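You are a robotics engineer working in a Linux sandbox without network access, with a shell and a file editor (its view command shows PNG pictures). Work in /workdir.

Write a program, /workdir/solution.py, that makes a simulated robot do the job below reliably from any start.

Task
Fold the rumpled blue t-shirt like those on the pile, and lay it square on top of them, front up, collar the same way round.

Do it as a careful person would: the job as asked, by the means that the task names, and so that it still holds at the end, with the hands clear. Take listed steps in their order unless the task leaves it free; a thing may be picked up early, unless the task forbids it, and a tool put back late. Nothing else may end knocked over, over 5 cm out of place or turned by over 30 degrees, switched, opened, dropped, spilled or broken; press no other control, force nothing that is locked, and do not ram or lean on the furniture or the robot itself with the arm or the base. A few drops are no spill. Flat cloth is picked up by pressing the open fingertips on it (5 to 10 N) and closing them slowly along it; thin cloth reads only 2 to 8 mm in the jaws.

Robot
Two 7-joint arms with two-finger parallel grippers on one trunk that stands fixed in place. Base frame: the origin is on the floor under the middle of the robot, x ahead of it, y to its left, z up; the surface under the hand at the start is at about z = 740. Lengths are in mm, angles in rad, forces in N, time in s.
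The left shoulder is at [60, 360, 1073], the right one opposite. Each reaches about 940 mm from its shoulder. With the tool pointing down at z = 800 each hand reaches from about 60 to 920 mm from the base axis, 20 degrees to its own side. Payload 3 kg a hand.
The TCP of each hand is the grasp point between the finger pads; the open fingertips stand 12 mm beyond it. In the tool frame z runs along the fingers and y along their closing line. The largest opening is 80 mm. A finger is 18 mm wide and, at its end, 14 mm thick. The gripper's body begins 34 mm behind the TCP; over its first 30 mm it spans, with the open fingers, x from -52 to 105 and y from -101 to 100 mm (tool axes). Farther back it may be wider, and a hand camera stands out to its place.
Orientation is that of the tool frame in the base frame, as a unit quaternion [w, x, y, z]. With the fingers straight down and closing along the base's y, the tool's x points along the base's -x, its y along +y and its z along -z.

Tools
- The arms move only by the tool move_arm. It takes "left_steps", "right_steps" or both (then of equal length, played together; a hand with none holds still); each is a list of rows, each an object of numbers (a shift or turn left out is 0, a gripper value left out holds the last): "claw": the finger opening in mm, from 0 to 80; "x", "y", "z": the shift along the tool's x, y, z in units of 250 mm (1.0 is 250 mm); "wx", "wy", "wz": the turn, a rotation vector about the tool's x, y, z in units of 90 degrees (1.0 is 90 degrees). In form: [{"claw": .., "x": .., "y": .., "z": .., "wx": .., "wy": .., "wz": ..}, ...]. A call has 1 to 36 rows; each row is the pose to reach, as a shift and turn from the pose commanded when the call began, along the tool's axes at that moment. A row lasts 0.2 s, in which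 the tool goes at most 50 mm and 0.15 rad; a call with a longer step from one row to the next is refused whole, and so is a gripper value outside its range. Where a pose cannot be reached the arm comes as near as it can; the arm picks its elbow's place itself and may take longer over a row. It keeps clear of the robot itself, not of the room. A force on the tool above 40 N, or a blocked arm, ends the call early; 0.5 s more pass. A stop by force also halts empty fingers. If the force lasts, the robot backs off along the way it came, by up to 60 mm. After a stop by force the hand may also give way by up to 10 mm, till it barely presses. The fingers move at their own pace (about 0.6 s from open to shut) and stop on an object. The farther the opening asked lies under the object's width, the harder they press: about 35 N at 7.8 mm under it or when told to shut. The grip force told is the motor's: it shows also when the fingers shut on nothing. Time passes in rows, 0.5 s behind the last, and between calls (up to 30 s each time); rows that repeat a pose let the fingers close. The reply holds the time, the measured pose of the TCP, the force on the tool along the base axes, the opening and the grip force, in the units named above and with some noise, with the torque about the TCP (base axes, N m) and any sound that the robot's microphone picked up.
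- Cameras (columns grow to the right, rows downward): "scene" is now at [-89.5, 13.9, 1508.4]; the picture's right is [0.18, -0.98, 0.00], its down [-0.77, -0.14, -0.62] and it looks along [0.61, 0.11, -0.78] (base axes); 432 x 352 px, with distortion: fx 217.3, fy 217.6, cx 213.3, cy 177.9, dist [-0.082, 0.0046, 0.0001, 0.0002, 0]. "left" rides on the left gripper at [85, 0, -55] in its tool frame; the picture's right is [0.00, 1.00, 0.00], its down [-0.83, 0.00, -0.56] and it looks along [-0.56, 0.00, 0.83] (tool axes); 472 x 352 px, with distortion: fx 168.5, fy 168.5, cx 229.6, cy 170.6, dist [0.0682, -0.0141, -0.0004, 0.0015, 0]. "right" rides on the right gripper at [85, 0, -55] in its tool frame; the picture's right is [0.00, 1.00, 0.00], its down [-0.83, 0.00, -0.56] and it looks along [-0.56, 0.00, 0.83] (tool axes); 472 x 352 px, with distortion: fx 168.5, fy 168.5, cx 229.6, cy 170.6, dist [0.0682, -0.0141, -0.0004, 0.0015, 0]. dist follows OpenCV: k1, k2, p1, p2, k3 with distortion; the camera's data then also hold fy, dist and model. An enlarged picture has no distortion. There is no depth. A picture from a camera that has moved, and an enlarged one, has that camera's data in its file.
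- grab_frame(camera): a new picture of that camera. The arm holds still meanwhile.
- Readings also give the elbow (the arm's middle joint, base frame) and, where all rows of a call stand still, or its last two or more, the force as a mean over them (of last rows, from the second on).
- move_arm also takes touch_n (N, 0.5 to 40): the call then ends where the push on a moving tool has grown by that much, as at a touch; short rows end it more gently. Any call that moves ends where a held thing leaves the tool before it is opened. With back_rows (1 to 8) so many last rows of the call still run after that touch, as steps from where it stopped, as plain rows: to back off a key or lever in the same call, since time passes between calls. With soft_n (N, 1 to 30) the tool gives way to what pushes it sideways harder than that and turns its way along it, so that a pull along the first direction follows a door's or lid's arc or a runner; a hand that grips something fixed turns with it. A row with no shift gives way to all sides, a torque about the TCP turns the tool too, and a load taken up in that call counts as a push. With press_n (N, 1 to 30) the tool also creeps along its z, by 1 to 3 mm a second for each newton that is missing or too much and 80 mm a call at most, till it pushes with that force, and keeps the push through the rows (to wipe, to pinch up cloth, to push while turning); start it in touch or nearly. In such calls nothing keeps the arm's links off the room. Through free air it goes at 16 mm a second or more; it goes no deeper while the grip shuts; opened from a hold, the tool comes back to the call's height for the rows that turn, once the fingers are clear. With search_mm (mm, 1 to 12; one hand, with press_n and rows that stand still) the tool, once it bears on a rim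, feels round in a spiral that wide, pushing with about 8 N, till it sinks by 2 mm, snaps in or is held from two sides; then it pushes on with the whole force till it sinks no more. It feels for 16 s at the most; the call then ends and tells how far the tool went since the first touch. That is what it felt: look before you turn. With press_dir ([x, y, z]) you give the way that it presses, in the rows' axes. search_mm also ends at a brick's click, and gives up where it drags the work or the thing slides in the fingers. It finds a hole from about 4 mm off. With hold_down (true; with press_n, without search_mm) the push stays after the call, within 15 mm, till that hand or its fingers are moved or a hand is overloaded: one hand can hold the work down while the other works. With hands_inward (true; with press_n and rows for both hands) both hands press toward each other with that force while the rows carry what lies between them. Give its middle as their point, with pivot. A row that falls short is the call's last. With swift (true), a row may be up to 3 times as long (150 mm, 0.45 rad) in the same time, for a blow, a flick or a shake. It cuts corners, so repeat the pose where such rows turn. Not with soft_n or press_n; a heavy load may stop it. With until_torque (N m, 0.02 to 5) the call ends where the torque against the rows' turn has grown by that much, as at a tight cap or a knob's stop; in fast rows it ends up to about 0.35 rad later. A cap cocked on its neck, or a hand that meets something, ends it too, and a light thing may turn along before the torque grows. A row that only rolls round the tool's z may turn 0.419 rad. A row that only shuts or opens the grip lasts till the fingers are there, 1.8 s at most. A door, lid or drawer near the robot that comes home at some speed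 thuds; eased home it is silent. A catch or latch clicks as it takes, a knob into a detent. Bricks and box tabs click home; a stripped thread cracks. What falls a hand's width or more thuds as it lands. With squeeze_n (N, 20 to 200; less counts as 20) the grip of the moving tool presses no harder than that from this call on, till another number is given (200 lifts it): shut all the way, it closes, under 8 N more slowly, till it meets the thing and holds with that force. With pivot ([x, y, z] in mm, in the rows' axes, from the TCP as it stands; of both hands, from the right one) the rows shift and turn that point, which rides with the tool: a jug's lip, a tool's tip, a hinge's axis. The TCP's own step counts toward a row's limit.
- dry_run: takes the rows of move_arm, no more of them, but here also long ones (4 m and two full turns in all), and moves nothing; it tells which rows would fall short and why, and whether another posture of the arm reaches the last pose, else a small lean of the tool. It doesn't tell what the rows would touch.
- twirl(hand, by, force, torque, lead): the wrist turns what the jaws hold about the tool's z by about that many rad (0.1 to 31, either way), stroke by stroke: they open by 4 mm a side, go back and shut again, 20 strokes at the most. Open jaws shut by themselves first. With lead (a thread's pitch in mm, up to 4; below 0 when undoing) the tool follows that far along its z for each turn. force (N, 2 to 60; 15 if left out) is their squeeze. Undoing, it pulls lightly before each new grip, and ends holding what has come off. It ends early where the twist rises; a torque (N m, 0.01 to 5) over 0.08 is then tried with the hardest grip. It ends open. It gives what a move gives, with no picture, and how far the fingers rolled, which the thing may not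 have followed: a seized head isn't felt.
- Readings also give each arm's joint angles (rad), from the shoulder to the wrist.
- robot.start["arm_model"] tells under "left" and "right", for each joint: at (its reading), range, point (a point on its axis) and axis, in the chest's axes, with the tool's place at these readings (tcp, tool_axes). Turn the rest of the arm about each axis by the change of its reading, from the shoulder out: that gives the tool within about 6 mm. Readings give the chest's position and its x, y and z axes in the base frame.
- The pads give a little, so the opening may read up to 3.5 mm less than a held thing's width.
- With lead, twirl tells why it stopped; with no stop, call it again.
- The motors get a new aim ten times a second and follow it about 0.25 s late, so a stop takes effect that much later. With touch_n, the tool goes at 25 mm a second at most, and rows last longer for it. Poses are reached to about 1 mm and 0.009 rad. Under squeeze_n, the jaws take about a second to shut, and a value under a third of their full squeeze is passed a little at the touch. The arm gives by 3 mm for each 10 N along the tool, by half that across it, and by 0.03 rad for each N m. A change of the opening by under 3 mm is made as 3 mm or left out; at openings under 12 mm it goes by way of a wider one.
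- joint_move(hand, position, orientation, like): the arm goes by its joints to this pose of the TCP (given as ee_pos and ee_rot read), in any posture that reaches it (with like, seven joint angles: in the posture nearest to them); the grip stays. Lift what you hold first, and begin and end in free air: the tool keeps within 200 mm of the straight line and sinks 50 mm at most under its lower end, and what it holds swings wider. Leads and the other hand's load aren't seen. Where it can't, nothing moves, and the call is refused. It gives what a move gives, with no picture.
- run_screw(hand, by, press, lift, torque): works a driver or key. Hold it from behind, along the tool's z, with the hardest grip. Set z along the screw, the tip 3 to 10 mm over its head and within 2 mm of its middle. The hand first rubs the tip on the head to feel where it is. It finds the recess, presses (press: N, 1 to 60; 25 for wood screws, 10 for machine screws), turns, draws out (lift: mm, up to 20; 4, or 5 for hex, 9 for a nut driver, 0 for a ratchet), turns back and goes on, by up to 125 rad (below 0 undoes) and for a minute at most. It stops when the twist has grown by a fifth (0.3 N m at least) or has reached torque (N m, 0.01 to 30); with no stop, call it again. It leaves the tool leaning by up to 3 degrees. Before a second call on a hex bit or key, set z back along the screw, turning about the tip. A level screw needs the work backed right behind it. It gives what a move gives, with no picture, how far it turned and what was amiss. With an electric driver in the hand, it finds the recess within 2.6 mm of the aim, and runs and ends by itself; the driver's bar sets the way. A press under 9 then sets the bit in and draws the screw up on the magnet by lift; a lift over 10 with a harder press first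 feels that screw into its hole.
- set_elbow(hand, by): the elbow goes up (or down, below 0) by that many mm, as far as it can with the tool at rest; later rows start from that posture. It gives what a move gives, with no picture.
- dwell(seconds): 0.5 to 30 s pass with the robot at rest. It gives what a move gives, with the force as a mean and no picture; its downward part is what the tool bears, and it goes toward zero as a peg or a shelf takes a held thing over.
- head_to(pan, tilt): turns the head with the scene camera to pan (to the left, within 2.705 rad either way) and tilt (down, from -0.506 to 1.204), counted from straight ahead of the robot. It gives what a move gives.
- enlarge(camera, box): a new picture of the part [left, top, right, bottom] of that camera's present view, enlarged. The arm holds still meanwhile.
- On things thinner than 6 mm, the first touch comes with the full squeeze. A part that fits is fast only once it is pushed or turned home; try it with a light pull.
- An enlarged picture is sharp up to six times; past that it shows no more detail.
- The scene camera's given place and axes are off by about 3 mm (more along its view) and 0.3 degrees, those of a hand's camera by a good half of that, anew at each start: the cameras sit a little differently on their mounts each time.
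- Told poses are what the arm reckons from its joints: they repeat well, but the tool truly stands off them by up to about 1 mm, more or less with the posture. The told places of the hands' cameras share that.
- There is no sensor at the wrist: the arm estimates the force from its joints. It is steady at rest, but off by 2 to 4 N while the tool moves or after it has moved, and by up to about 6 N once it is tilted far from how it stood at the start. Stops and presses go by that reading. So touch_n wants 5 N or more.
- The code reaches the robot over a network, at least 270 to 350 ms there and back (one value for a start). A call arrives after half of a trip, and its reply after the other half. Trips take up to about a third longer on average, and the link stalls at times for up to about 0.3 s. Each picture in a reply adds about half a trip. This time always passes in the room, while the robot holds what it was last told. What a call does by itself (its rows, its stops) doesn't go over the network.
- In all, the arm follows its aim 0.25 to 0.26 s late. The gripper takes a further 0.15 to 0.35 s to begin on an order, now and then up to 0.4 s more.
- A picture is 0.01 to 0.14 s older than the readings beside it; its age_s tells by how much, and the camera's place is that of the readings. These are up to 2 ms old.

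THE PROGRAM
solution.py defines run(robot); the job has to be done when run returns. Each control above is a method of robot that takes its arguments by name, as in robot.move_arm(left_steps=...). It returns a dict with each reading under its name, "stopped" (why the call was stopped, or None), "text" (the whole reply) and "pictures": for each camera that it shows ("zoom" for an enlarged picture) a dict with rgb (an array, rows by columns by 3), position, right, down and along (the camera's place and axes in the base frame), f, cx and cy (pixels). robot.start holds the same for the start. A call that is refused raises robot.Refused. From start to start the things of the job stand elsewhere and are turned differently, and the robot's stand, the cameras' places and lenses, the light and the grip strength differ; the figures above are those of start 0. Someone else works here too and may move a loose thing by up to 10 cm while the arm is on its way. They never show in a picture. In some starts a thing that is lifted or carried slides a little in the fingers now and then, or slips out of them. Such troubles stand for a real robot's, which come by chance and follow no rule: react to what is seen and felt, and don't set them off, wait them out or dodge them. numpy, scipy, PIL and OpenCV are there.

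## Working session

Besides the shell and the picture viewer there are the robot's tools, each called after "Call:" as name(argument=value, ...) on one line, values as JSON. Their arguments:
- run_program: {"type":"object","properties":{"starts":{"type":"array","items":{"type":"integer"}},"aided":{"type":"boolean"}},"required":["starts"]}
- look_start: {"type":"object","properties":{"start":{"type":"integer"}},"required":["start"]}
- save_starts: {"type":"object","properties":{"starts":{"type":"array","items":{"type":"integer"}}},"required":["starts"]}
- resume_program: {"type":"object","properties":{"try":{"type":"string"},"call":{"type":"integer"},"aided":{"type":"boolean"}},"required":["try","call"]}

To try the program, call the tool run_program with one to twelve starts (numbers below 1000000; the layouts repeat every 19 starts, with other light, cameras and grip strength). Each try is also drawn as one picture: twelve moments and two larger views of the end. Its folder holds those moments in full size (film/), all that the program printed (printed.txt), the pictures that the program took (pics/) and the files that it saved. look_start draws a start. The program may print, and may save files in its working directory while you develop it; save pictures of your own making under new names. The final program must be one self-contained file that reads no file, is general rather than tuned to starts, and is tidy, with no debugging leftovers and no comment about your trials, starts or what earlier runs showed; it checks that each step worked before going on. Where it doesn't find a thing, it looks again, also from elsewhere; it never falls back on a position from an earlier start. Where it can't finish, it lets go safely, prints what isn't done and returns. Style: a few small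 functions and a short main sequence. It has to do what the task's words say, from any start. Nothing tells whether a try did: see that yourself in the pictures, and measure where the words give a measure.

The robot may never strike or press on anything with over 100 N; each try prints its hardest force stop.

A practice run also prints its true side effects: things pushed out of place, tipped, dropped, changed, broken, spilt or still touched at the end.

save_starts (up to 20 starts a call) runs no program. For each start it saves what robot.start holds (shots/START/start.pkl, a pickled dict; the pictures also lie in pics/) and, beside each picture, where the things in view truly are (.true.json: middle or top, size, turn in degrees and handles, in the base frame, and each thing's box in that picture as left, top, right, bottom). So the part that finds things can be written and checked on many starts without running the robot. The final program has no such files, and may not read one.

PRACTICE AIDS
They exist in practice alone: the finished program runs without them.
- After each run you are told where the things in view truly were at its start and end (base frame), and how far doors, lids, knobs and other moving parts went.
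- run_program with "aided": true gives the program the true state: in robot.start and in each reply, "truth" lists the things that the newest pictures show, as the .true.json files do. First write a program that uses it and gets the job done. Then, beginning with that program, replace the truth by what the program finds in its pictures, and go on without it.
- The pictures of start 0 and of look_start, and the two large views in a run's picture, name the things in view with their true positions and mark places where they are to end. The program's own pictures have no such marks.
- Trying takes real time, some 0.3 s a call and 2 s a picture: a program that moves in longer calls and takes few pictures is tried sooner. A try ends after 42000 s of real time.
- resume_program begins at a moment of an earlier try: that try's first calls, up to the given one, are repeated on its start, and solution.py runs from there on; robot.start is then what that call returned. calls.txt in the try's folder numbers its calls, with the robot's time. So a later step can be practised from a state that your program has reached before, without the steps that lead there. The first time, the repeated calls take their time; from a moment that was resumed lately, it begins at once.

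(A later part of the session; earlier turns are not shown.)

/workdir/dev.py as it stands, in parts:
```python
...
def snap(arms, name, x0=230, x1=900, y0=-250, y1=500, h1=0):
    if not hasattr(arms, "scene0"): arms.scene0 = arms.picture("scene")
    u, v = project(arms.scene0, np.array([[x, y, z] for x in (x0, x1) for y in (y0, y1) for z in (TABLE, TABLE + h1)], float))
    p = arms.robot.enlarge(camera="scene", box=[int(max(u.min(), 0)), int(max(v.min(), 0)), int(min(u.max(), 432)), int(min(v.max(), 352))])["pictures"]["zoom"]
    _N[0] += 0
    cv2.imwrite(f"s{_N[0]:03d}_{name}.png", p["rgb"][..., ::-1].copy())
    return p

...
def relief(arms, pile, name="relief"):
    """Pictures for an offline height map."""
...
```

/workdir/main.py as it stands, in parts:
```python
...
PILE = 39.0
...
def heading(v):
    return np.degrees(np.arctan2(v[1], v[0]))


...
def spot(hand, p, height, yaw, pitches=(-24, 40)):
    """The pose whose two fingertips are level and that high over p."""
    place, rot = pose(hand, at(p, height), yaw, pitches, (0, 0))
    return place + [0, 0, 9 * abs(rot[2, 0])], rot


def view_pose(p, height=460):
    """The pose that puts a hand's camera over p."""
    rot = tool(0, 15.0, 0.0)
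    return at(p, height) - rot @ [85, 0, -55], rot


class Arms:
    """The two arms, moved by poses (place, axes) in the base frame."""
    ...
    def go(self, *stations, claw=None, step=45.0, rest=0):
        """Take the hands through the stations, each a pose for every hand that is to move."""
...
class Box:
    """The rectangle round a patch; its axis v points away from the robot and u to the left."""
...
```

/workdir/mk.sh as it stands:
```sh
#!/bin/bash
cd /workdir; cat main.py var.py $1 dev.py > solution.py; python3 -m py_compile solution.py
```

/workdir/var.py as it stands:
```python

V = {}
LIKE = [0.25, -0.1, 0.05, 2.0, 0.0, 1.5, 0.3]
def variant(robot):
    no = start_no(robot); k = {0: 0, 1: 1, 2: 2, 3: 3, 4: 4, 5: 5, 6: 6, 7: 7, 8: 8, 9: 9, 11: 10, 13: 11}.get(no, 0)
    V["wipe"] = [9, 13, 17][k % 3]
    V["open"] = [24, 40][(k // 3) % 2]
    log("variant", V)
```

```bash
cd /workdir && cat dev.py && cat ex/e26.py && cat sum.py && cat relief.py && cat sh.py && ls runs | tail -20
```

```text
# ---------------------------------------------------------------- dev hooks
import time as _time, pickle as _pickle, traceback as _tb
_T0 = _time.time(); _N = [0]
def log(*a):
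    with open("log.txt", "a") as f:
        print(*[np.round(x, 1).tolist() if isinstance(x, (np.ndarray, float, np.floating)) else x for x in a], file=f)

class Spy:
    def __init__(s, r): s.r = r; s.start = r.start; s.Refused = r.Refused; s.clock = r.start.get("clock", 0)
    def __getattr__(s, name):
        def call(**kw):
            out = getattr(s.r, name)(**kw); _N[0] += 1
            if "left_ee_pos" in out:
                s.clock = out["clock"]
                extra = out["text"].split("head pan, tilt")[-1].split("\n", 1)[1:] 
                log(f"#{_N[0]} {name} t={out['clock']:.1f}/{_time.time()-_T0:.0f}", *[f"{h[0]}{np.round(out[h+'_ee_pos']).astype(int).tolist()} F{out[h+'_wrist_force'][2]} o{out[h+'_opening']} q{np.round(out[h+'_joint angles'],1).tolist()}".replace(", ",",") for h in HANDS], *[e.replace("\n", " | ")[:300] for e in extra])
            if out.get("pictures") and out.get("truth"):
                t = out["truth"]; t = t if isinstance(t, list) else t["things"]
                for x in t:
                    if x["name"] == "blue t-shirt":
                        d = str({k: v for k, v in x.items() if k not in ("name", "box")}).replace(".0", "").replace("'", "")
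                        if d != s.__dict__.get("d"): log("   truth", d)
                        s.__dict__["d"] = d
            return out
        return call

def snap(arms, name, x0=230, x1=900, y0=-250, y1=500, h1=0):
    if not hasattr(arms, "scene0"): arms.scene0 = arms.picture("scene")
    u, v = project(arms.scene0, np.array([[x, y, z] for x in (x0, x1) for y in (y0, y1) for z in (TABLE, TABLE + h1)], float))
    p = arms.robot.enlarge(camera="scene", box=[int(max(u.min(), 0)), int(max(v.min(), 0)), int(min(u.max(), 432)), int(min(v.max(), 352))])["pictures"]["zoom"]
    _N[0] += 0
    cv2.imwrite(f"s{_N[0]:03d}_{name}.png", p["rgb"][..., ::-1].copy())
    return p

def draw(name, view, mask=None, marks=(), lines=()):
    o = view.copy()
    if mask is not None:
        cs, _ = cv2.findContours(mask.astype(np.uint8), cv2.RETR_LIST, cv2.CHAIN_APPROX_NONE); cv2.drawContours(o, cs, -1, (255, 0, 0), 1)
    px = lambda p: (int(round((p[1] - GRID[0, 0, 1]) / CELL)), int(round((p[0] - GRID[0, 0, 0]) / CELL)))
    for p in marks: cv2.circle(o, px(p), 2, (255, 255, 0), -1)
    for a, b in lines: cv2.line(o, px(a), px(b), (0, 255, 0), 1)
    cv2.imwrite(f"v{_N[0]:03d}_{name}.png", np.ascontiguousarray(o[::-1, ::-1, ::-1]))

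def zoom(arms, name, box=(130, 150, 330, 300)):
    ims = [arms.robot.enlarge(camera=h, box=list(box))["pictures"]["zoom"]["rgb"][..., ::-1] for h in HANDS]
    cv2.imwrite(f"z{_N[0]:03d}_{name}.png", np.hstack(ims))

def relief(arms, pile, name="relief"):
    """Pictures for an offline height map."""
    pics = []
    for dx, dy in ((-30, 110), (60, 0), (-30, -110), (-110, 0)):
        arms.go({"right": view_pose(pile.middle + [dx, dy], 480)}, rest=1)
        p, r = arms.now("right")
        cam = dict(position=p + r @ [85, 0, -55], right=r[:, 1], down=r @ [-0.83, 0, -0.56], along=r @ [-0.56, 0, 0.83], f=168.5, cx=232, cy=174)
        u, v = project(cam, np.array([[*(pile.middle + [a, b]), 800] for a in (-235, 235) for b in (-190, 190)]))
        pics.append(arms.robot.r.enlarge(camera="right", box=[int(max(u.min(), 0)), int(max(v.min(), 0)), int(min(u.max(), 472)), int(min(v.max(), 352))])["pictures"]["zoom"])
    _pickle.dump((pile.middle, [dict(p) for p in pics]), open(name + ".pkl", "wb"))

def start_no(robot):
    return STARTS.get((round(float(robot.start["pictures"]["scene"]["f"]), 1), round(robot.start["left_ee_pos"][0])), -1)

def run(robot):
    try:
        main(Spy(robot))
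    except Exception as e:
        log(_tb.format_exc()); print("EXC", repr(e)[:200])
STARTS = {(217.3, 499): 0, (243.0, 429): 1, (220.1, 611): 2, (228.1, 511): 3, (234.6, 554): 4, (205.6, 610): 5, (237.3, 487): 6, (248.8, 595): 7, (253.9, 463): 8, (224.4, 513): 9, (209.0, 462): 10, (229.5, 515): 11, (209.5, 639): 12, (231.9, 628): 13, (237.6, 457): 14, (246.5, 512): 15, (250.2, 593): 16, (208.2, 528): 17, (228.7, 501): 18, (219.1, 474): 19}
def main(robot):
    arms = Arms(robot)
    arms.state = robot.dwell(seconds=0.5)
    V.update(wipe=24, open=24)
    pile = Box(np.array([[469 + a, -486 + b] for a in (-178, 178) for b in (-141, 141)], float))
    stack(arms, np.array([440., 40.]), pile, 0)
    arms.go({"right": view_pose(np.array([450, -650]))})
    rot = tool(-90, -30.0, 0.0)
    rot = Rotation.from_euler("x", -25, degrees=True).as_matrix() @ tool(-90, 0.0, 0.0)
    arms.go({"left": (np.array([380, -150, 950]), rot)}, {"left": (np.array([380, -220, 800]), rot)}, rest=1)
    arms.picture("left")
    cv2.imwrite("z100_side.png", robot.enlarge(camera="left", box=[60, 20, 420, 200])["pictures"]["zoom"]["rgb"][::-1, ::-1, ::-1].copy())
import sys,glob,re,os
for r in sorted(glob.glob(f'/workdir/runs/{sys.argv[1]}*'),key=lambda r:int(r.split('start')[1])):
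    L=open(r+'/log.txt').read().split('\n'); out=[r.split('start')[1]+':']; on=False; necks=[]
    for i,l in enumerate(L):
        l=l.replace('np.float64','')
        if l.startswith('variant'): out.append(re.sub(r"[{}' ]","",l[8:]))
        if l.startswith('package'): out.append('P '+re.sub(r'\.\d','',l[8:]).replace(', ',','))
        if l.startswith('length'):
            on=True; out.append('o'+'/'.join(re.findall(r' o([\d.]+)',[x for x in L[:i] if x.startswith('#')][-1]))); out.append(l[l.index('skew'):].replace(', ',','))
        if on and 'truth' in l and 'neck' in l:
            n=re.search(r'neck: (\[[^]]*\])',l).group(1).replace(' ','')
            if n not in necks: necks.append(n)
            last=l
        if l.startswith(('MISSED','REFUSED')) or 'stopped' in l or 'Failed:' in l: out.append('!!'+(l[l.index('stopped'):] if 'stopped' in l else l)[:90])
        if l.startswith('done'): out.append(l)
    if necks: out.append('\n     necks '+''.join(necks)+' sleeves '+''.join(re.findall(r'\[[^][]*\]',last[last.index('own_c'):])[2:4]).replace(' ','')+' '+re.search(r'top_z: \d+',last).group(0))
    print(*out)
import sys,glob,pickle,os,re,numpy as np,cv2
sys.path.insert(0,'/workdir')
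from scipy import ndimage
from main import project
def heights(f):
    mid,pics=pickle.load(open(f,'rb'))
    X,Y=np.meshgrid(mid[0]+np.arange(230,-230,-1.5),mid[1]+np.arange(190,-190,-1.5),indexing='ij')
    zs=np.arange(736,860,1.5); cost=[]; cols=[]
    G=[]
    for p in pics:
        g=p['rgb'].astype(np.float32).mean(-1); g=np.log(g+10); G.append(cv2.GaussianBlur(g,(0,0),0.7)-cv2.GaussianBlur(g,(0,0),6))
    for z in zs:
        P=np.dstack([X,Y,np.full(X.shape,z)]); W=[]
        for p,g in zip(pics,G):
            u,v=project(p,P); W.append(cv2.remap(g,u.astype(np.float32),v.astype(np.float32),cv2.INTER_LINEAR))
        W=np.array(W); n=np.sqrt(np.array([cv2.GaussianBlur(w*w,(0,0),3) for w in W])+1e-5); W=W/n
        cost.append(cv2.GaussianBlur(W.var(0).astype(np.float32),(0,0),2.2))
    C=np.array(cost)
    # semi-global smoothing
    S=np.zeros_like(C)
    for ax in (1,2):
        for rev in (False,True):
            A=np.moveaxis(C,ax,0); A=A[::-1] if rev else A; L=np.empty_like(A); L[0]=A[0]
            for i in range(1,len(A)):
                q=L[i-1]; m=q.min(0); t=np.minimum(q,m+1.2)
                t[1:]=np.minimum(t[1:],q[:-1]+.04); t[:-1]=np.minimum(t[:-1],q[1:]+.04); L[i]=A[i]+t-m
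            L=L[::-1] if rev else L; S+=np.moveaxis(L,0,ax)
    H=ndimage.median_filter(zs[S.argmin(0)],5)
    cs=[]
    for p in pics:
        u,v=project(p,np.dstack([X,Y,H])); cs.append(cv2.remap(p['rgb'],u.astype(np.float32),v.astype(np.float32),cv2.INTER_LINEAR))
    return mid,X,Y,H,np.median(cs,0).astype(np.uint8)
def one(f):
    run=os.path.dirname(f); mid,X,Y,H,rgb=heights(f)
    c=np.round((mid+[4,2]-[24,16])/50)*50+[24,16]   # true pile centre
    t=(rgb[...,2].astype(float)-rgb[...,0])/(rgb[...,2].astype(float)+rgb[...,0]+20); lo,hi=np.percentile(t,[5,80]); blue=t>(lo+hi)/2
    M=ndimage.binary_opening(blue&(H>783),iterations=2); lab,_=ndimage.label(M); M=ndimage.binary_fill_holes(lab==lab[lab.shape[0]//2,lab.shape[1]//2])
    I=ndimage.binary_erosion(M,iterations=10); Hs=ndimage.gaussian_filter(H,2); gx,gy=np.gradient(Hs,1.5); sl=np.degrees(np.arctan(np.hypot(gx,gy)))
    x,y=X[M]-c[0],Y[M]-c[1]
    txt='%s far%+.0f near%+.0f L%+.0f R%+.0f | h %.0f sd %.1f max %.0f steep %.0f%%'%(os.path.basename(run)[4:].replace('start',''),x.max()-186,-x.min()-186,y.max()-143,-y.min()-143,H[I].mean()-779,H[I].std(),np.percentile(H[I],99.5)-779,100*(sl[I]>30).mean())
    hm=cv2.applyColorMap(np.clip((H-770)*255/70,0,255).astype(np.uint8),cv2.COLORMAP_TURBO); im=rgb[...,::-1].copy()
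    for o in (hm,im):
        px=lambda x,y:(int((mid[1]+190-y)/1.5),int((mid[0]+230-x)/1.5)); cv2.rectangle(o,px(c[0]+186,c[1]+143),px(c[0]-186,c[1]-143),(255,255,255),1)
    im=np.hstack([im,hm]); cv2.putText(im,txt.split(' ')[0]+' '+os.path.basename(f)[6:-4],(4,14),0,0.5,(0,255,255),1)
    return txt,im
if __name__=='__main__':
    fs=sorted(glob.glob(f'/workdir/runs/{sys.argv[1]}*/relief*.pkl'),key=lambda r:([int(x) for x in re.findall(r'\d+',r)],r))
    from multiprocessing import Pool
    res=Pool(4).map(one,fs); cols=int(sys.argv[2]); ims=[r[1] for r in res]
    for r in res: print(r[0])
    while len(ims)%cols: ims.append(np.zeros_like(ims[0]))
    o=np.vstack([np.hstack(ims[i:i+cols]) for i in range(0,len(ims),cols)]); sc=float(sys.argv[3]) if len(sys.argv)>3 else 1
    cv2.imwrite('/workdir/tmp/relief.png',cv2.resize(o,None,fx=sc,fy=sc,interpolation=cv2.INTER_AREA))
import sys,glob,cv2,numpy as np,os,re
# sh.py run regex cols scale [crop r0 r1 c0 c1]
runs=sorted(glob.glob(f'/workdir/runs/{sys.argv[1]}*'),key=lambda r:[int(x) for x in re.findall(r'\d+',os.path.basename(r))])
cols=int(sys.argv[3]); sc=float(sys.argv[4]); ims=[]
for run in runs:
  for f in sorted(glob.glob(run+'/*.png'))+sorted(glob.glob(run+'/pics/*.png')):
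    if not re.search(sys.argv[2],f[len(run)+1:]): continue
    im=cv2.imread(f)
    if os.path.basename(f).startswith('v'):
        x0,x1,y0,y1=map(int,sys.argv[5:9]) if len(sys.argv)>5 else (200,900,-350,550)
        im=im[(1150-x1)//2:(1150-x0)//2,(800-y1)//2:(800-y0)//2]
    im=cv2.resize(im,None,fx=sc,fy=sc,interpolation=cv2.INTER_CUBIC if sc>1 else cv2.INTER_AREA)
    cv2.putText(im,os.path.basename(run)[4:].replace('start','')+' '+os.path.basename(f)[:-4],(4,14),0,0.45,(0,255,255),1); ims.append(im)
H=max(i.shape[0] for i in ims); W=max(i.shape[1] for i in ims)
ims=[cv2.copyMakeBorder(i,0,H-i.shape[0],0,W-i.shape[1],0) for i in ims]
while len(ims)%cols: ims.append(np.zeros_like(ims[0]))
cv2.imwrite('/workdir/tmp/sheet.png',np.vstack([np.hstack(ims[i:i+cols]) for i in range(0,len(ims),cols)]))
021_start3
021_start4
021_start5
021_start6
021_start7
021_start8
021_start9
022_start0
022_start1
022_start11
022_start13
022_start2
022_start3
022_start4
022_start5
022_start6
022_start7
022_start8
022_start9
023_start3
```

```bash
cd /workdir && python3 relief.py 022 3 1.0 && cp tmp/relief.png tmp/r22.png && python3 sh.py 022 's\d+_done' 4 0.9; cat shots/3/pics/*scene*.true.json | head -60; ls runs/022_start3 runs/022_start3/pics
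```

```text
{"time_s": 0.0, "things": [{"name": "blue t-shirt", "centre": [563.0, 4.0, 751.0], "corners": [[303.0, -189.0, 754.0], [714.0, -261.0, 752.0], [754.0, 218.0, 760.0], [323.0, 244.0, 764.0]], "top_z": 785.0, "own_corners": [[337.0, 253.0, 742.0], [305.0, -187.0, 741.0], [681.0, -265.0, 763.0], [726.0, 224.0, 741.0]], "lies_open": 0.56, "neck": [720.0, -23.0, 742.0], "box": [139, 136, 260, 221]}, {"name": "folded blue t-shirt", "centre": [474.0, -484.0, 769.0], "size": [286.0, 372.0, 20.0], "yaw": -89.0, "tilt": 0, "foot_top_z": [760.0, 779.0], "box": [279, 146, 367, 215]}, {"name": "folded blue t-shirt", "centre": [491.0, -479.0, 749.0], "size": [286.0, 372.0, 20.0], "yaw": -91.0, "tilt": 0, "foot_top_z": [736.0, 762.0], "box": [277, 153, 361, 216]}]}runs/022_start3:
calls.txt
film
film.png
log.txt
pics
printed.txt
s066_done.png
solution.py
v004_start.png
v017_side.png
v029_side.png
v041_package.png
v043_pile.png
v063_done.png
z049_shut.png

runs/022_start3/pics:
000_left.json
000_left.png
000_right.json
000_right.png
000_scene.json
000_scene.png
001_scene.json
001_scene.png
003_left.json
003_left.png
004_right.json
004_right.png
014_scene.json
014_scene.png
020_left.json
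020_left.png
021_right.json
021_right.png
036_left.json
036_left.png
037_right.json
037_right.png
052_left.json
052_left.png
053_right.json
053_right.png
056_right.json
056_right.png
057_zoom.json
057_zoom.png
063_zoom.json
063_zoom.png
064_zoom.json
064_zoom.png
069_scene.json
069_scene.png
071_scene.json
071_scene.png
073_scene.json
073_scene.png
080_right.json
080_right.png
081_zoom.json
081_zoom.png
082_scene.json
082_scene.png
083_zoom.json
083_zoom.pngTraceback (most recent call last):
  File "/workdir/relief.py", line 52, in <module>
    o=np.vstack([np.hstack(ims[i:i+cols]) for i in range(0,len(ims),cols)]); sc=float(sys.argv[3]) if len(sys.argv)>3 else 1
    return _nx.concatenate(arrs, 0, dtype=dtype, casting=casting)
           ~~~~~~~~~~~~~~~^^^^^^^^^^^^^^^^^^^^^^^^^^^^^^^^^^^^^^^
ValueError: need at least one array to concatenate
```

View /workdir/tmp/sheet.png

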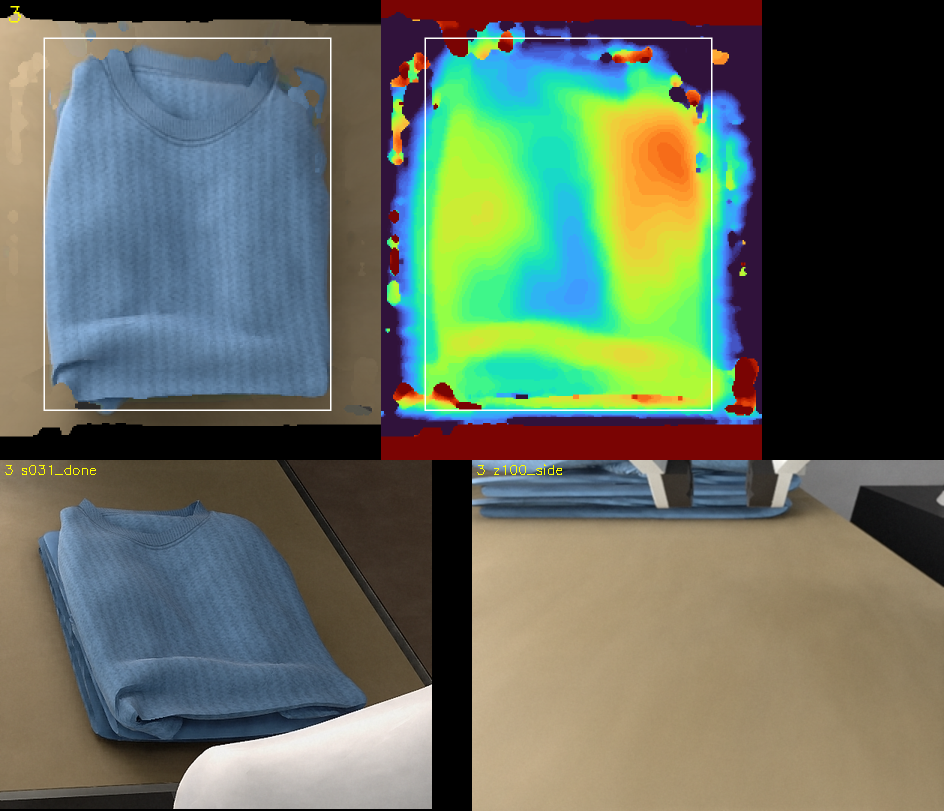

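View /workdir/runs/022_start3/film.png

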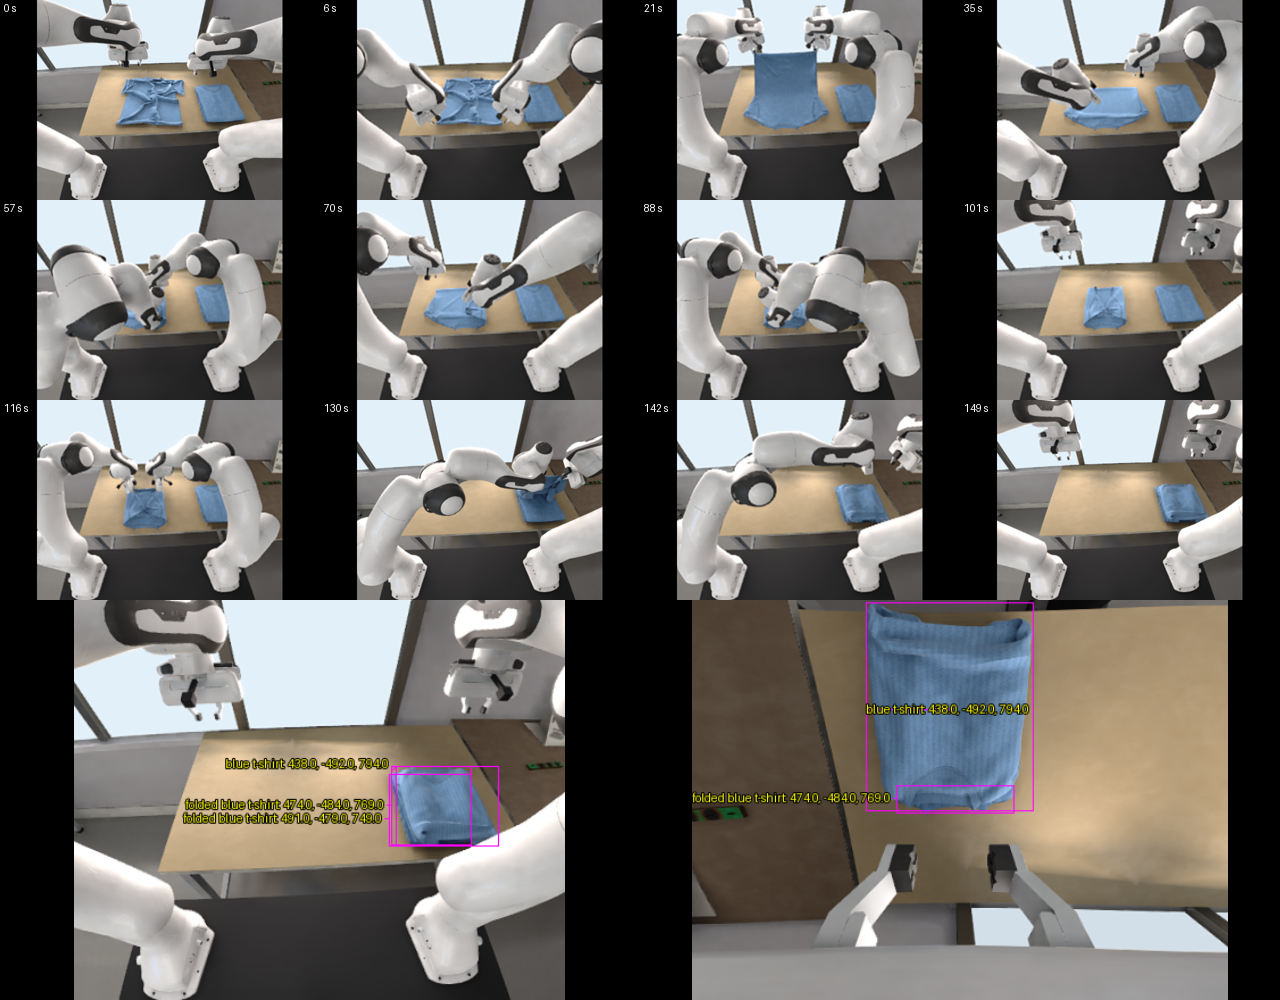

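```bash
cd /workdir && cut -c1-110 runs/023_start3/calls.txt | tail -52; cut -c1-200 runs/023_start3/log.txt | sed -e 's/ q\[[^]]*\]//g' | tail -45
```

```text
33 71.6 s move_arm
34 74.6 s move_arm
35 79.2 s move_arm
36 85.2 s move_arm
37 86.7 s move_arm
38 89.0 s move_arm
39 91.2 s move_arm
40 91.5 s grab_frame
41 92.0 s grab_frame
42 93.5 s dwell
43 94.7 s move_arm
44 98.3 s joint_move
45 101.1 s joint_move
46 101.4 s grab_frame
47 101.9 s grab_frame
48 104.9 s move_arm
49 105.2 s grab_frame
50 105.8 s enlarge
51 109.9 s move_arm
52 111.3 s move_arm
53 120.3 s move_arm
54 120.6 s enlarge
55 121.1 s enlarge
56 127.3 s move_arm
57 129.3 s move_arm
58 131.1 s move_arm
59 131.4 s grab_frame
60 135.3 s move_arm
61 135.7 s grab_frame
62 138.8 s move_arm
63 139.2 s grab_frame
64 141.2 s move_arm
65 143.7 s move_arm
66 147.4 s move_arm
67 152.0 s move_arm
68 154.0 s move_arm
69 154.3 s grab_frame
70 154.8 s enlarge
71 155.3 s grab_frame
72 155.8 s enlarge
73 157.6 s move_arm
74 157.9 s enlarge
75 160.0 s move_arm
76 160.3 s enlarge
77 162.5 s move_arm
78 162.8 s enlarge
79 164.8 s move_arm
80 165.1 s enlarge
81 167.2 s move_arm
82 172.4 s move_arm
83 172.7 s grab_frame
84 173.2 s enlarge
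#1 dwell t=93.5/585 l[510,240,1124] F-0.8 o35.4 r[510,-160,1124] F-0.9 o35.4
#2 move_arm t=94.7/586 l[508,240,1125] F-0.2 o35.4 r[508,-160,1126] F-0.4 o35.4
#3 joint_move t=98.3/588 l[508,240,1125] F-0.1 o35.4 r[508,-160,1126] F-0.5 o35.4
#4 joint_move t=101.1/589 l[508,240,1125] F-2.0 o35.4 r[508,-160,1126] F1.2 o35.4
   truth {centre: [472, 60, 753], corners: [[303, 195, 750], [303, -89, 766], [641, -69, 753], [631, 197, 749]], top_z: 800, own_corners: [[398, 125, 760], [399, -21, 751], [377, 46, 767], [404, 68, 7
package 374.0 300.0 286.0 edges [[144, 150, 154, 156, 157], [-142, -142, -144, -140, -133]]
#7 move_arm t=104.9/592 l[508,240,1125] F-1.3 o35.4 r[516,-486,1124] F0.1 o35.4
pile [468.2, -486.1] 0.9 353.5 280.9
clamp pitch {'left': np.float64(-16.0), 'right': np.float64(-10.0)}
#10 move_arm t=109.9/598 l[629,169,803] F-0.9 o62.3 r[630,-37,804] F-0.6 o62.3
#11 move_arm t=111.3/609 l[630,169,761] F0.7 o62.3 r[629,-38,762] F-0.1 o62.3
#12 move_arm t=120.3/744 l[607,166,760] F9.5 o7.2 r[606,-36,759] F8.3 o8.4
   truth {centre: [471, 60, 753], corners: [[304, 196, 751], [304, -89, 766], [612, -69, 754], [605, 207, 752]], top_z: 792, own_corners: [[399, 125, 760], [400, -21, 750], [377, 46, 767], [404, 69, 7
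length 328.4 skew -11.6 far [165.7, 17.3]
#15 move_arm t=127.3/846 l[555,-316,1172] F-1.1 o6.7 r[563,-532,1177] F-0.8 o7.2
#16 move_arm t=129.3/869 l[558,-360,1177] F-0.3 o6.7 r[564,-578,1178] F-1.4 o7.2
#17 move_arm t=131.1/889 l[626,-357,1146] F-0.8 o6.7 r[631,-575,1151] F-1.5 o5.2
   truth {centre: [631, -471, 994], corners: [[591, -601, 829], [651, -601, 1066], [665, -346, 1040], [597, -332, 931]], top_z: 1165, own_corners: [[580, -431, 885], [642, -534, 908], [575, -530, 889]
#19 move_arm t=135.3/939 l[478,-371,990] F-0.7 o6.7 r[482,-584,990] F-0.1 o5.2
   truth {centre: [509, -477, 856], corners: [[435, -570, 867], [651, -555, 781], [673, -404, 765], [476, -330, 908]], top_z: 1004, own_corners: [[540, -436, 781], [542, -513, 793], [487, -553, 780], 
#21 move_arm t=138.8/991 l[333,-381,813] F-1.1 o6.4 r[335,-594,814] F2.9 o5.2
   truth {centre: [454, -483, 795], corners: [[333, -626, 798], [649, -562, 786], [631, -366, 798], [328, -347, 789]], top_z: 827, own_corners: [[538, -438, 781], [537, -519, 799], [487, -553, 780], [
#23 move_arm t=141.2/1031 l[331,-381,812] F1.1 o23.5 r[336,-594,814] F-0.4 o24.1
#24 move_arm t=143.7/1062 l[282,-382,815] F-0.4 o23.5 r[283,-596,814] F-0.4 o24.1
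#25 move_arm t=147.4/1081 l[460,-377,1092] F-0.4 o23.5 r[464,-592,1092] F0.0 o24.1
#26 move_arm t=152.0/1084 l[516,249,1122] F-1.2 o23.5 r[535,-486,1125] F0.3 o24.1
#27 move_arm t=154.0/1085 l[516,249,1122] F-1.3 o23.5 r[517,-485,1125] F-0.7 o24.1
   truth {centre: [453, -482, 795], corners: [[302, -351, 797], [302, -618, 799], [650, -562, 783], [631, -366, 797]], top_z: 828, own_corners: [[538, -438, 781], [538, -518, 798], [487, -553, 780], [
done [3.8, 2.1] 372.0 296.0
#32 move_arm t=157.6/1088 l[516,249,1122] F-1.8 o23.5 r[506,-376,1146] F-0.9 o24.1
#33 move_arm t=160.0/1089 l[516,249,1122] F-1.2 o23.5 r[596,-487,1144] F-0.3 o24.1
#34 move_arm t=162.5/1091 l[516,249,1122] F-0.4 o23.5 r[506,-596,1144] F-0.8 o24.1
#35 move_arm t=164.8/1092 l[516,249,1122] F-0.8 o23.5 r[426,-486,1146] F-0.1 o24.1
#36 move_arm t=167.2/1093 l[516,249,1122] F-0.1 o23.5 r[518,-651,1123] F-0.4 o24.1
#37 move_arm t=172.4/1096 l[379,-219,800] F1.6 o23.5 r[518,-650,1124] F-0.3 o24.1
```

```bash
cd /workdir && python3 sh.py 022 's\d+_done' 4 0.8 && cp tmp/sheet.png tmp/a.png && python3 sh.py 022 'z\d+_shut' 3 0.45
```

```text
(no output)
```

View /workdir/tmp/a.png

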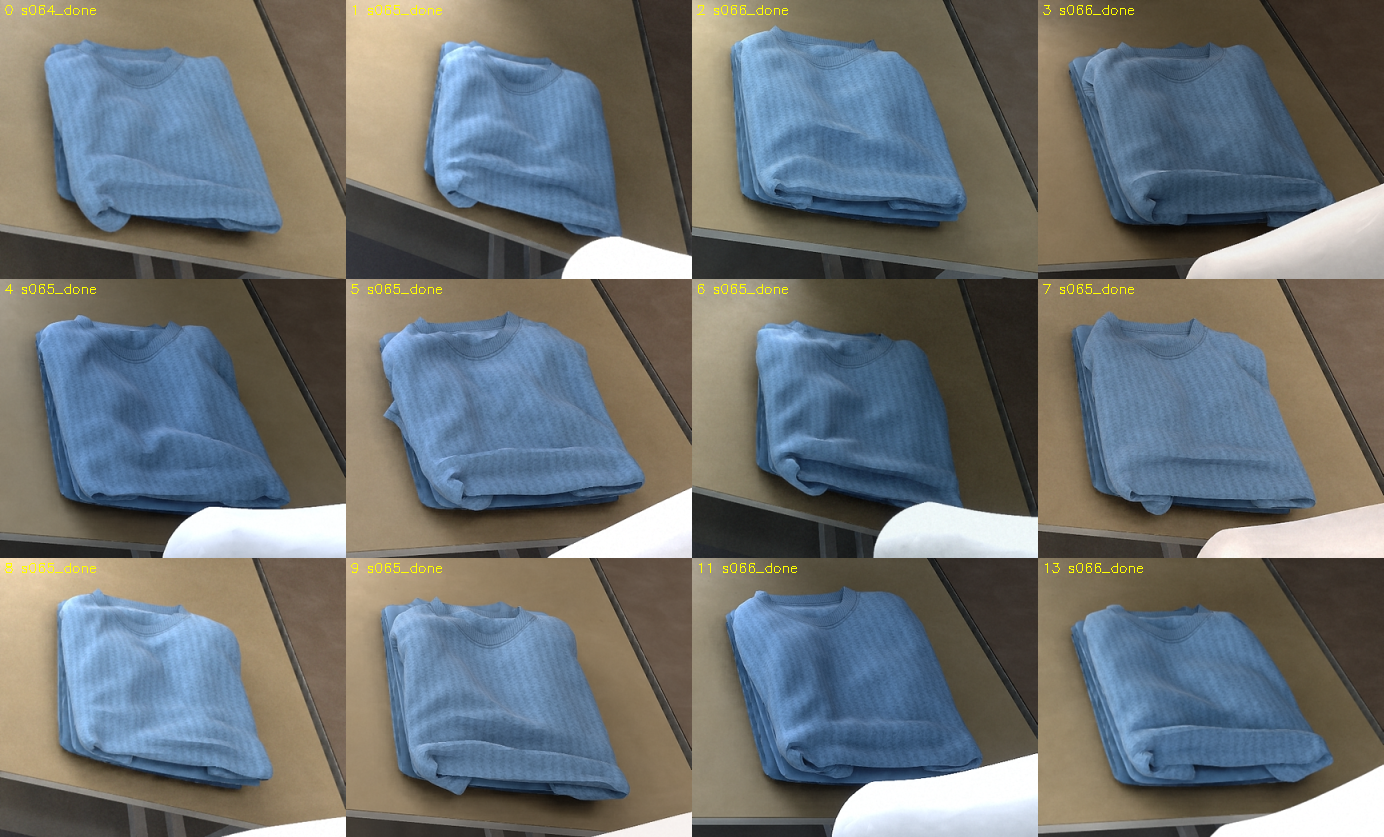

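View /workdir/tmp/sheet.png

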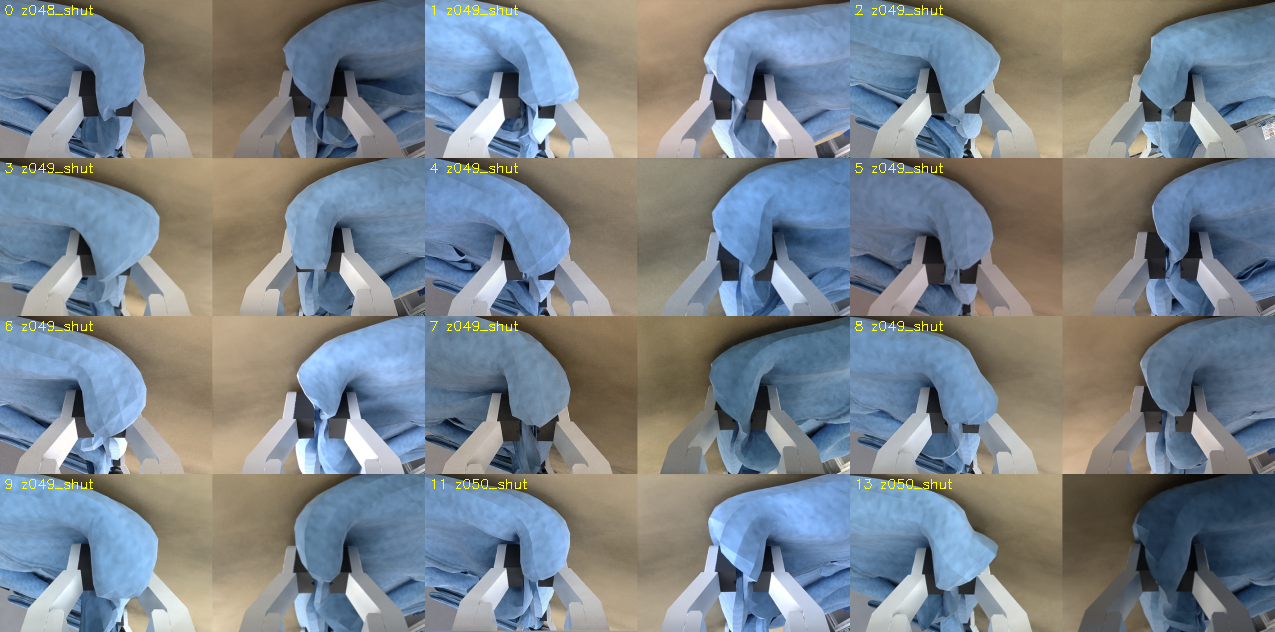

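```bash
cd /workdir && cat > ex/e27.py <<'EOF'
def stroke(arms, pts, h, yaw=0, opening=30, hand="right"):
    arms.go({hand: spot(hand, pts[0], PILE + 90, yaw)}, claw=opening)
    arms.go(*[{hand: spot(hand, p, PILE + h, yaw)} for p in pts], step=15, rest=1)
    arms.go({hand: spot(hand, pts[-1], PILE + 90, yaw)})

def main(robot):
    arms = Arms(robot)
    arms.state = robot.dwell(seconds=0.5)
    pile = Box(np.array([[469 + a, -486 + b] for a in (-178, 178) for b in (-141, 141)], float))
    A = np.array
    def look(n):
        relief(arms, pile, "relief_" + n)
        arms.go({"right": view_pose(np.array([500, -650]))})
        snap(arms, n, pile.middle[0] - 220, pile.middle[0] + 220, pile.middle[1] - 180, pile.middle[1] + 180, 60)
    for y in (-410, -485, -560):
        stroke(arms, [A([352., y])], 10)
    stroke(arms, [A([560., -560])], 14)
    look("a")
    for y in (-485, -410, -560):
        stroke(arms, [A([400., y]), A([315., y])], 13)
    look("b")
    for y in (-485, -410, -560):
        stroke(arms, [A([340., y]), A([600., y])], 17)
    look("c")
EOF
./mk.sh ex/e27.py
```

```text
(no output)
```

Call:
resume_program(try="023_start3", call=67, aided=true)

```text
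start 3: the program ran to its end; ended at 263 s after 65 calls; force stops 0; side effects: none; picture: runs/024_start3/film.png
truly, at the start (base frame, mm): blue t-shirt middle [563.0, 4.0, 751.0], its own corners (two of the hem, then the upper outer ends) [[337.0, 253.0, 742.0], [305.0, -187.0, 741.0], [681.0, -265.0, 763.0], [726.0, 224.0, 741.0]], the middle of its top edge [720.0, -23.0, 742.0], 56% lying open; folded blue t-shirt middle [474.0, -484.0, 769.0], turned -89.0 degrees; folded blue t-shirt middle [491.0, -479.0, 749.0], turned -91.0 degrees
truly, at the end (base frame, mm): blue t-shirt middle [615.0, -468.0, 793.0], its own corners (two of the hem, then the upper outer ends) [[664.0, -474.0, 788.0], [645.0, -510.0, 804.0], [654.0, -554.0, 790.0], [647.0, -402.0, 780.0]], the middle of its top edge [702.0, -531.0, 745.0], 18% lying open; folded blue t-shirt middle [474.0, -484.0, 769.0], turned -89.0 degrees; folded blue t-shirt middle [491.0, -479.0, 749.0], turned -91.0 degrees
```

```bash
cd /workdir && python3 relief.py 024 3 0.6 && python3 sh.py 024 's\d+_' 3 1 && python3 -c "
import cv2,numpy as np
a=cv2.imread('tmp/relief.png');b=cv2.imread('tmp/sheet.png');w=max(a.shape[1],b.shape[1])
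cv2.imwrite('tmp/sheet.png',np.vstack([cv2.copyMakeBorder(i,0,0,0,w-i.shape[1],0) for i in (a,b)]))"; sed -e 's/ q\[[^]]*\]//g' runs/024_start3/log.txt | cut -c1-330 | grep -E 'truth|,8[01].\]|,79.\]'
```

```text
3 far-12 near-3 L+2 R+0 | h 21 sd 8.2 max 36 steep 6%
3 far+39 near+48 L+45 R+48 | h 14 sd 27.1 max 80 steep 41%
3 far+39 near+48 L+45 R+48 | h 9 sd 28.2 max 80 steep 45%
#3 move_arm t=157.8/534 l[517,249,1122] F-0.6 o23.5 r[355,-410,803] F2.4 o30.2
#6 move_arm t=163.4/559 l[517,249,1122] F0.4 o23.5 r[354,-484,802] F1.0 o30.2
#9 move_arm t=168.1/584 l[516,249,1122] F0.1 o23.5 r[352,-561,802] F6.5 o30.2
#12 move_arm t=173.5/617 l[517,249,1122] F0.1 o23.5 r[559,-561,807] F2.5 o30.2
   truth {centre: [453, -482, 794], corners: [[303, -351, 798], [302, -616, 800], [651, -562, 781], [631, -366, 797]], top_z: 819, own_corners: [[538, -438, 781], [539, -517, 795], [487, -553, 780], [482, -377, 780]], lies_open: 0.28, neck: [644, -481, 781]}
#22 move_arm t=193.4/669 l[517,249,1122] F0.0 o23.5 r[319,-484,806] F0.8 o30.2
#25 move_arm t=199.7/705 l[517,249,1122] F-1.4 o23.5 r[319,-410,806] F0.0 o30.2
#28 move_arm t=205.9/749 l[517,249,1122] F-1.3 o23.5 r[317,-559,803] F1.1 o30.2
   truth {centre: [414, -485, 793], corners: [[251, -609, 773], [547, -622, 797], [573, -374, 809], [278, -350, 788]], top_z: 825, own_corners: [[523, -434, 781], [500, -526, 796], [473, -557, 780], [479, -375, 780]], lies_open: 0.26, neck: [594, -498, 781]}
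#37 move_arm t=227.9/816 l[517,249,1122] F-0.3 o23.5 r[586,-487,809] F-0.3 o30.2
#38 move_arm t=229.2/816 l[517,249,1122] F-1.3 o23.5 r[600,-484,808] F-1.7 o30.2
#41 move_arm t=237.6/874 l[516,249,1122] F-0.3 o23.5 r[586,-410,808] F0.9 o30.2
#42 move_arm t=238.8/893 l[517,249,1122] F-0.1 o23.5 r[600,-410,808] F0.8 o30.2
#45 move_arm t=247.5/988 l[517,249,1122] F-1.0 o23.5 r[586,-562,809] F-1.1 o30.2
#46 move_arm t=248.7/1007 l[517,249,1122] F-1.0 o23.5 r[600,-559,807] F-0.4 o30.2
   truth {centre: [615, -468, 793], corners: [[478, -328, 769], [528, -589, 805], [728, -588, 750], [613, -328, 789]], top_z: 849, own_corners: [[664, -474, 788], [645, -510, 804], [654, -554, 790], [647, -402, 780]], lies_open: 0.18, neck: [702, -531, 745]}
```

View /workdir/tmp/sheet.png

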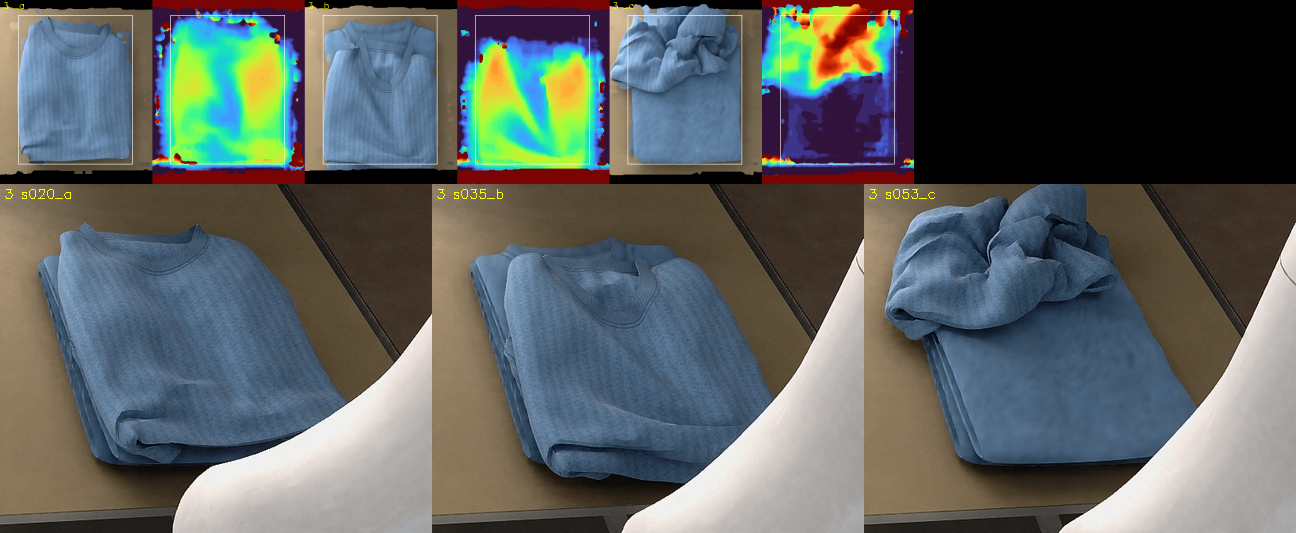

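```bash
cd /workdir && cat > ex/e28.py <<'EOF'
def pat(arms, pile, h, rows, cols, opening=33):
    hand = "right"
    yaw = heading(pile.v)
    pts = [pile.middle + a * pile.v + b * pile.u for i, a in enumerate(rows) for b in cols[::(1, -1)[i % 2]]]
    arms.go({hand: spot(hand, pts[0], PILE + 90, yaw)}, claw=opening)
    for i in range(0, len(pts), 3):
        st = []
        for p in pts[i:i + 3]:
            st += [{hand: spot(hand, p, PILE + z, yaw)} for z in (52, 52, h + 8, h, h, 52)]
        arms.go(*st, step=48)
    arms.go({hand: spot(hand, pts[-1], PILE + 90, yaw)})

def main(robot):
    arms = Arms(robot)
    arms.state = robot.dwell(seconds=0.5)
    pile = Box(np.array([[474 + a, -484 + b] for a in (-178, 178) for b in (-141, 141)], float))
    def look(n):
        relief(arms, pile, "relief_" + n)
        arms.go({"right": view_pose(np.array([500, -650]))})
        snap(arms, n, pile.middle[0] - 220, pile.middle[0] + 220, pile.middle[1] - 180, pile.middle[1] + 180, 60)
    pat(arms, pile, 13, np.arange(110, -170, -45), [90, 0, -90])
    look("a")
    pat(arms, pile, 9, np.arange(132, -170, -45), [80, 0, -80])
    look("b")
EOF
./mk.sh ex/e28.py
```

```text
(no output)
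```

Call:
resume_program(try="023_start3", call=67, aided=true)

```text
start 3: the program ran to its end; ended at 255 s after 40 calls; force stops 0; side effects: none; picture: runs/025_start3/film.png
truly, at the start (base frame, mm): blue t-shirt middle [563.0, 4.0, 751.0], its own corners (two of the hem, then the upper outer ends) [[337.0, 253.0, 742.0], [305.0, -187.0, 741.0], [681.0, -265.0, 763.0], [726.0, 224.0, 741.0]], the middle of its top edge [720.0, -23.0, 742.0], 56% lying open; folded blue t-shirt middle [474.0, -484.0, 769.0], turned -89.0 degrees; folded blue t-shirt middle [491.0, -479.0, 749.0], turned -91.0 degrees
truly, at the end (base frame, mm): blue t-shirt middle [453.0, -483.0, 791.0], its own corners (two of the hem, then the upper outer ends) [[538.0, -441.0, 781.0], [540.0, -517.0, 791.0], [488.0, -553.0, 780.0], [481.0, -376.0, 780.0]], the middle of its top edge [644.0, -487.0, 781.0], 29% lying open; folded blue t-shirt middle [474.0, -484.0, 769.0], turned -89.0 degrees; folded blue t-shirt middle [491.0, -479.0, 749.0], turned -91.0 degrees
```

```bash
cd /workdir && cat > both2.sh <<'EOF'
#!/bin/bash
cd /workdir; python3 relief.py $1 $2 ${3:-0.8} && python3 sh.py $1 's\d+_' $2 ${4:-1} && python3 -c "
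import cv2,numpy as np
a=cv2.imread('tmp/relief.png');b=cv2.imread('tmp/sheet.png');w=max(a.shape[1],b.shape[1])
cv2.imwrite('tmp/sheet.png',np.vstack([cv2.copyMakeBorder(i,0,0,0,w-i.shape[1],0) for i in (a,b)]))"
EOF
chmod +x both2.sh; ./both2.sh 025 2 1 1.15;  sed -e 's/ q\[[^]]*\]//g' runs/025_start3/log.txt | cut -c1-330 | grep -E 'truth|stop|#(1|10|11|30) '
```

```text
3 far+44 near+43 L+47 R+46 | h 14 sd 22.5 max 80 steep 39%
3 far-3 near-6 L+4 R+1 | h 19 sd 7.7 max 34 steep 8%
#1 dwell t=153.3/3 l[517,249,1122] F-1.2 o23.5 r[535,-487,1124] F0.1 o24.1
#10 move_arm t=191.5/339 l[516,249,1122] F-0.9 o23.5 r[314,-574,882] F-0.6 o33.1
#11 move_arm t=194.5/341 l[517,249,1122] F0.1 o23.5 r[513,-374,1144] F0.0 o33.1
   truth {centre: [453, -483, 792], corners: [[304, -347, 790], [302, -618, 792], [652, -566, 781], [631, -367, 791]], top_z: 817, own_corners: [[538, -440, 781], [539, -518, 793], [487, -553, 780], [481, -376, 780]], lies_open: 0.28, neck: [642, -486, 781]}
#30 move_arm t=252.3/789 l[516,249,1122] F0.0 o23.5 r[432,-484,1146] F-0.6 o33.1
   truth {centre: [453, -483, 791], corners: [[305, -346, 792], [301, -617, 792], [654, -567, 781], [631, -367, 790]], top_z: 816, own_corners: [[538, -441, 781], [540, -517, 791], [488, -553, 780], [481, -376, 780]], lies_open: 0.29, neck: [644, -487, 781]}
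```

View /workdir/tmp/sheet.png

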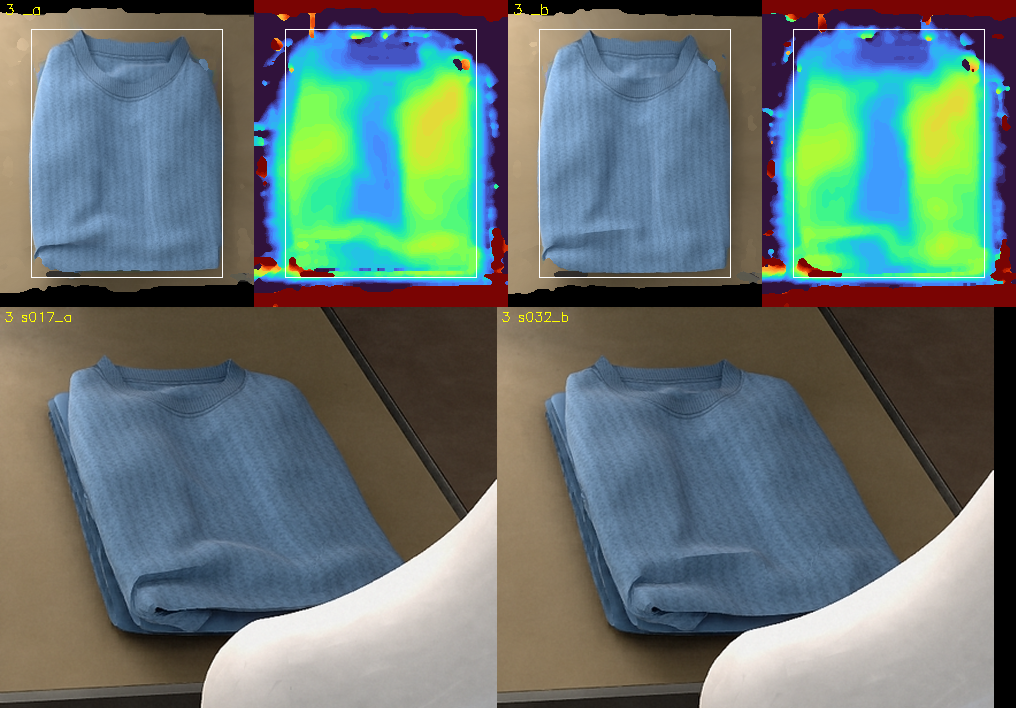

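```bash
cd /workdir && python3 - <<'EOF'
import glob,cv2,numpy as np,json,os,re
ims=[]
for r in sorted(glob.glob('runs/022*'),key=lambda r:int(r.split('start')[1])):
    z=sorted(glob.glob(r+'/pics/*_zoom.png'))[-2]
    im=cv2.imread(z)[::-1,::-1].copy(); g=cv2.cvtColor(im,cv2.COLOR_BGR2GRAY); im=cv2.createCLAHE(3,(3,3)).apply(g)
    cv2.putText(im,r.split('start')[1],(4,14),0,0.5,255,1); ims.append(im)
cv2.imwrite('tmp/sheet.png',np.vstack([np.hstack(ims[i:i+4]) for i in range(0,12,4)])); print(ims[0].shape)
EOF
```

```text
(351, 472)
```

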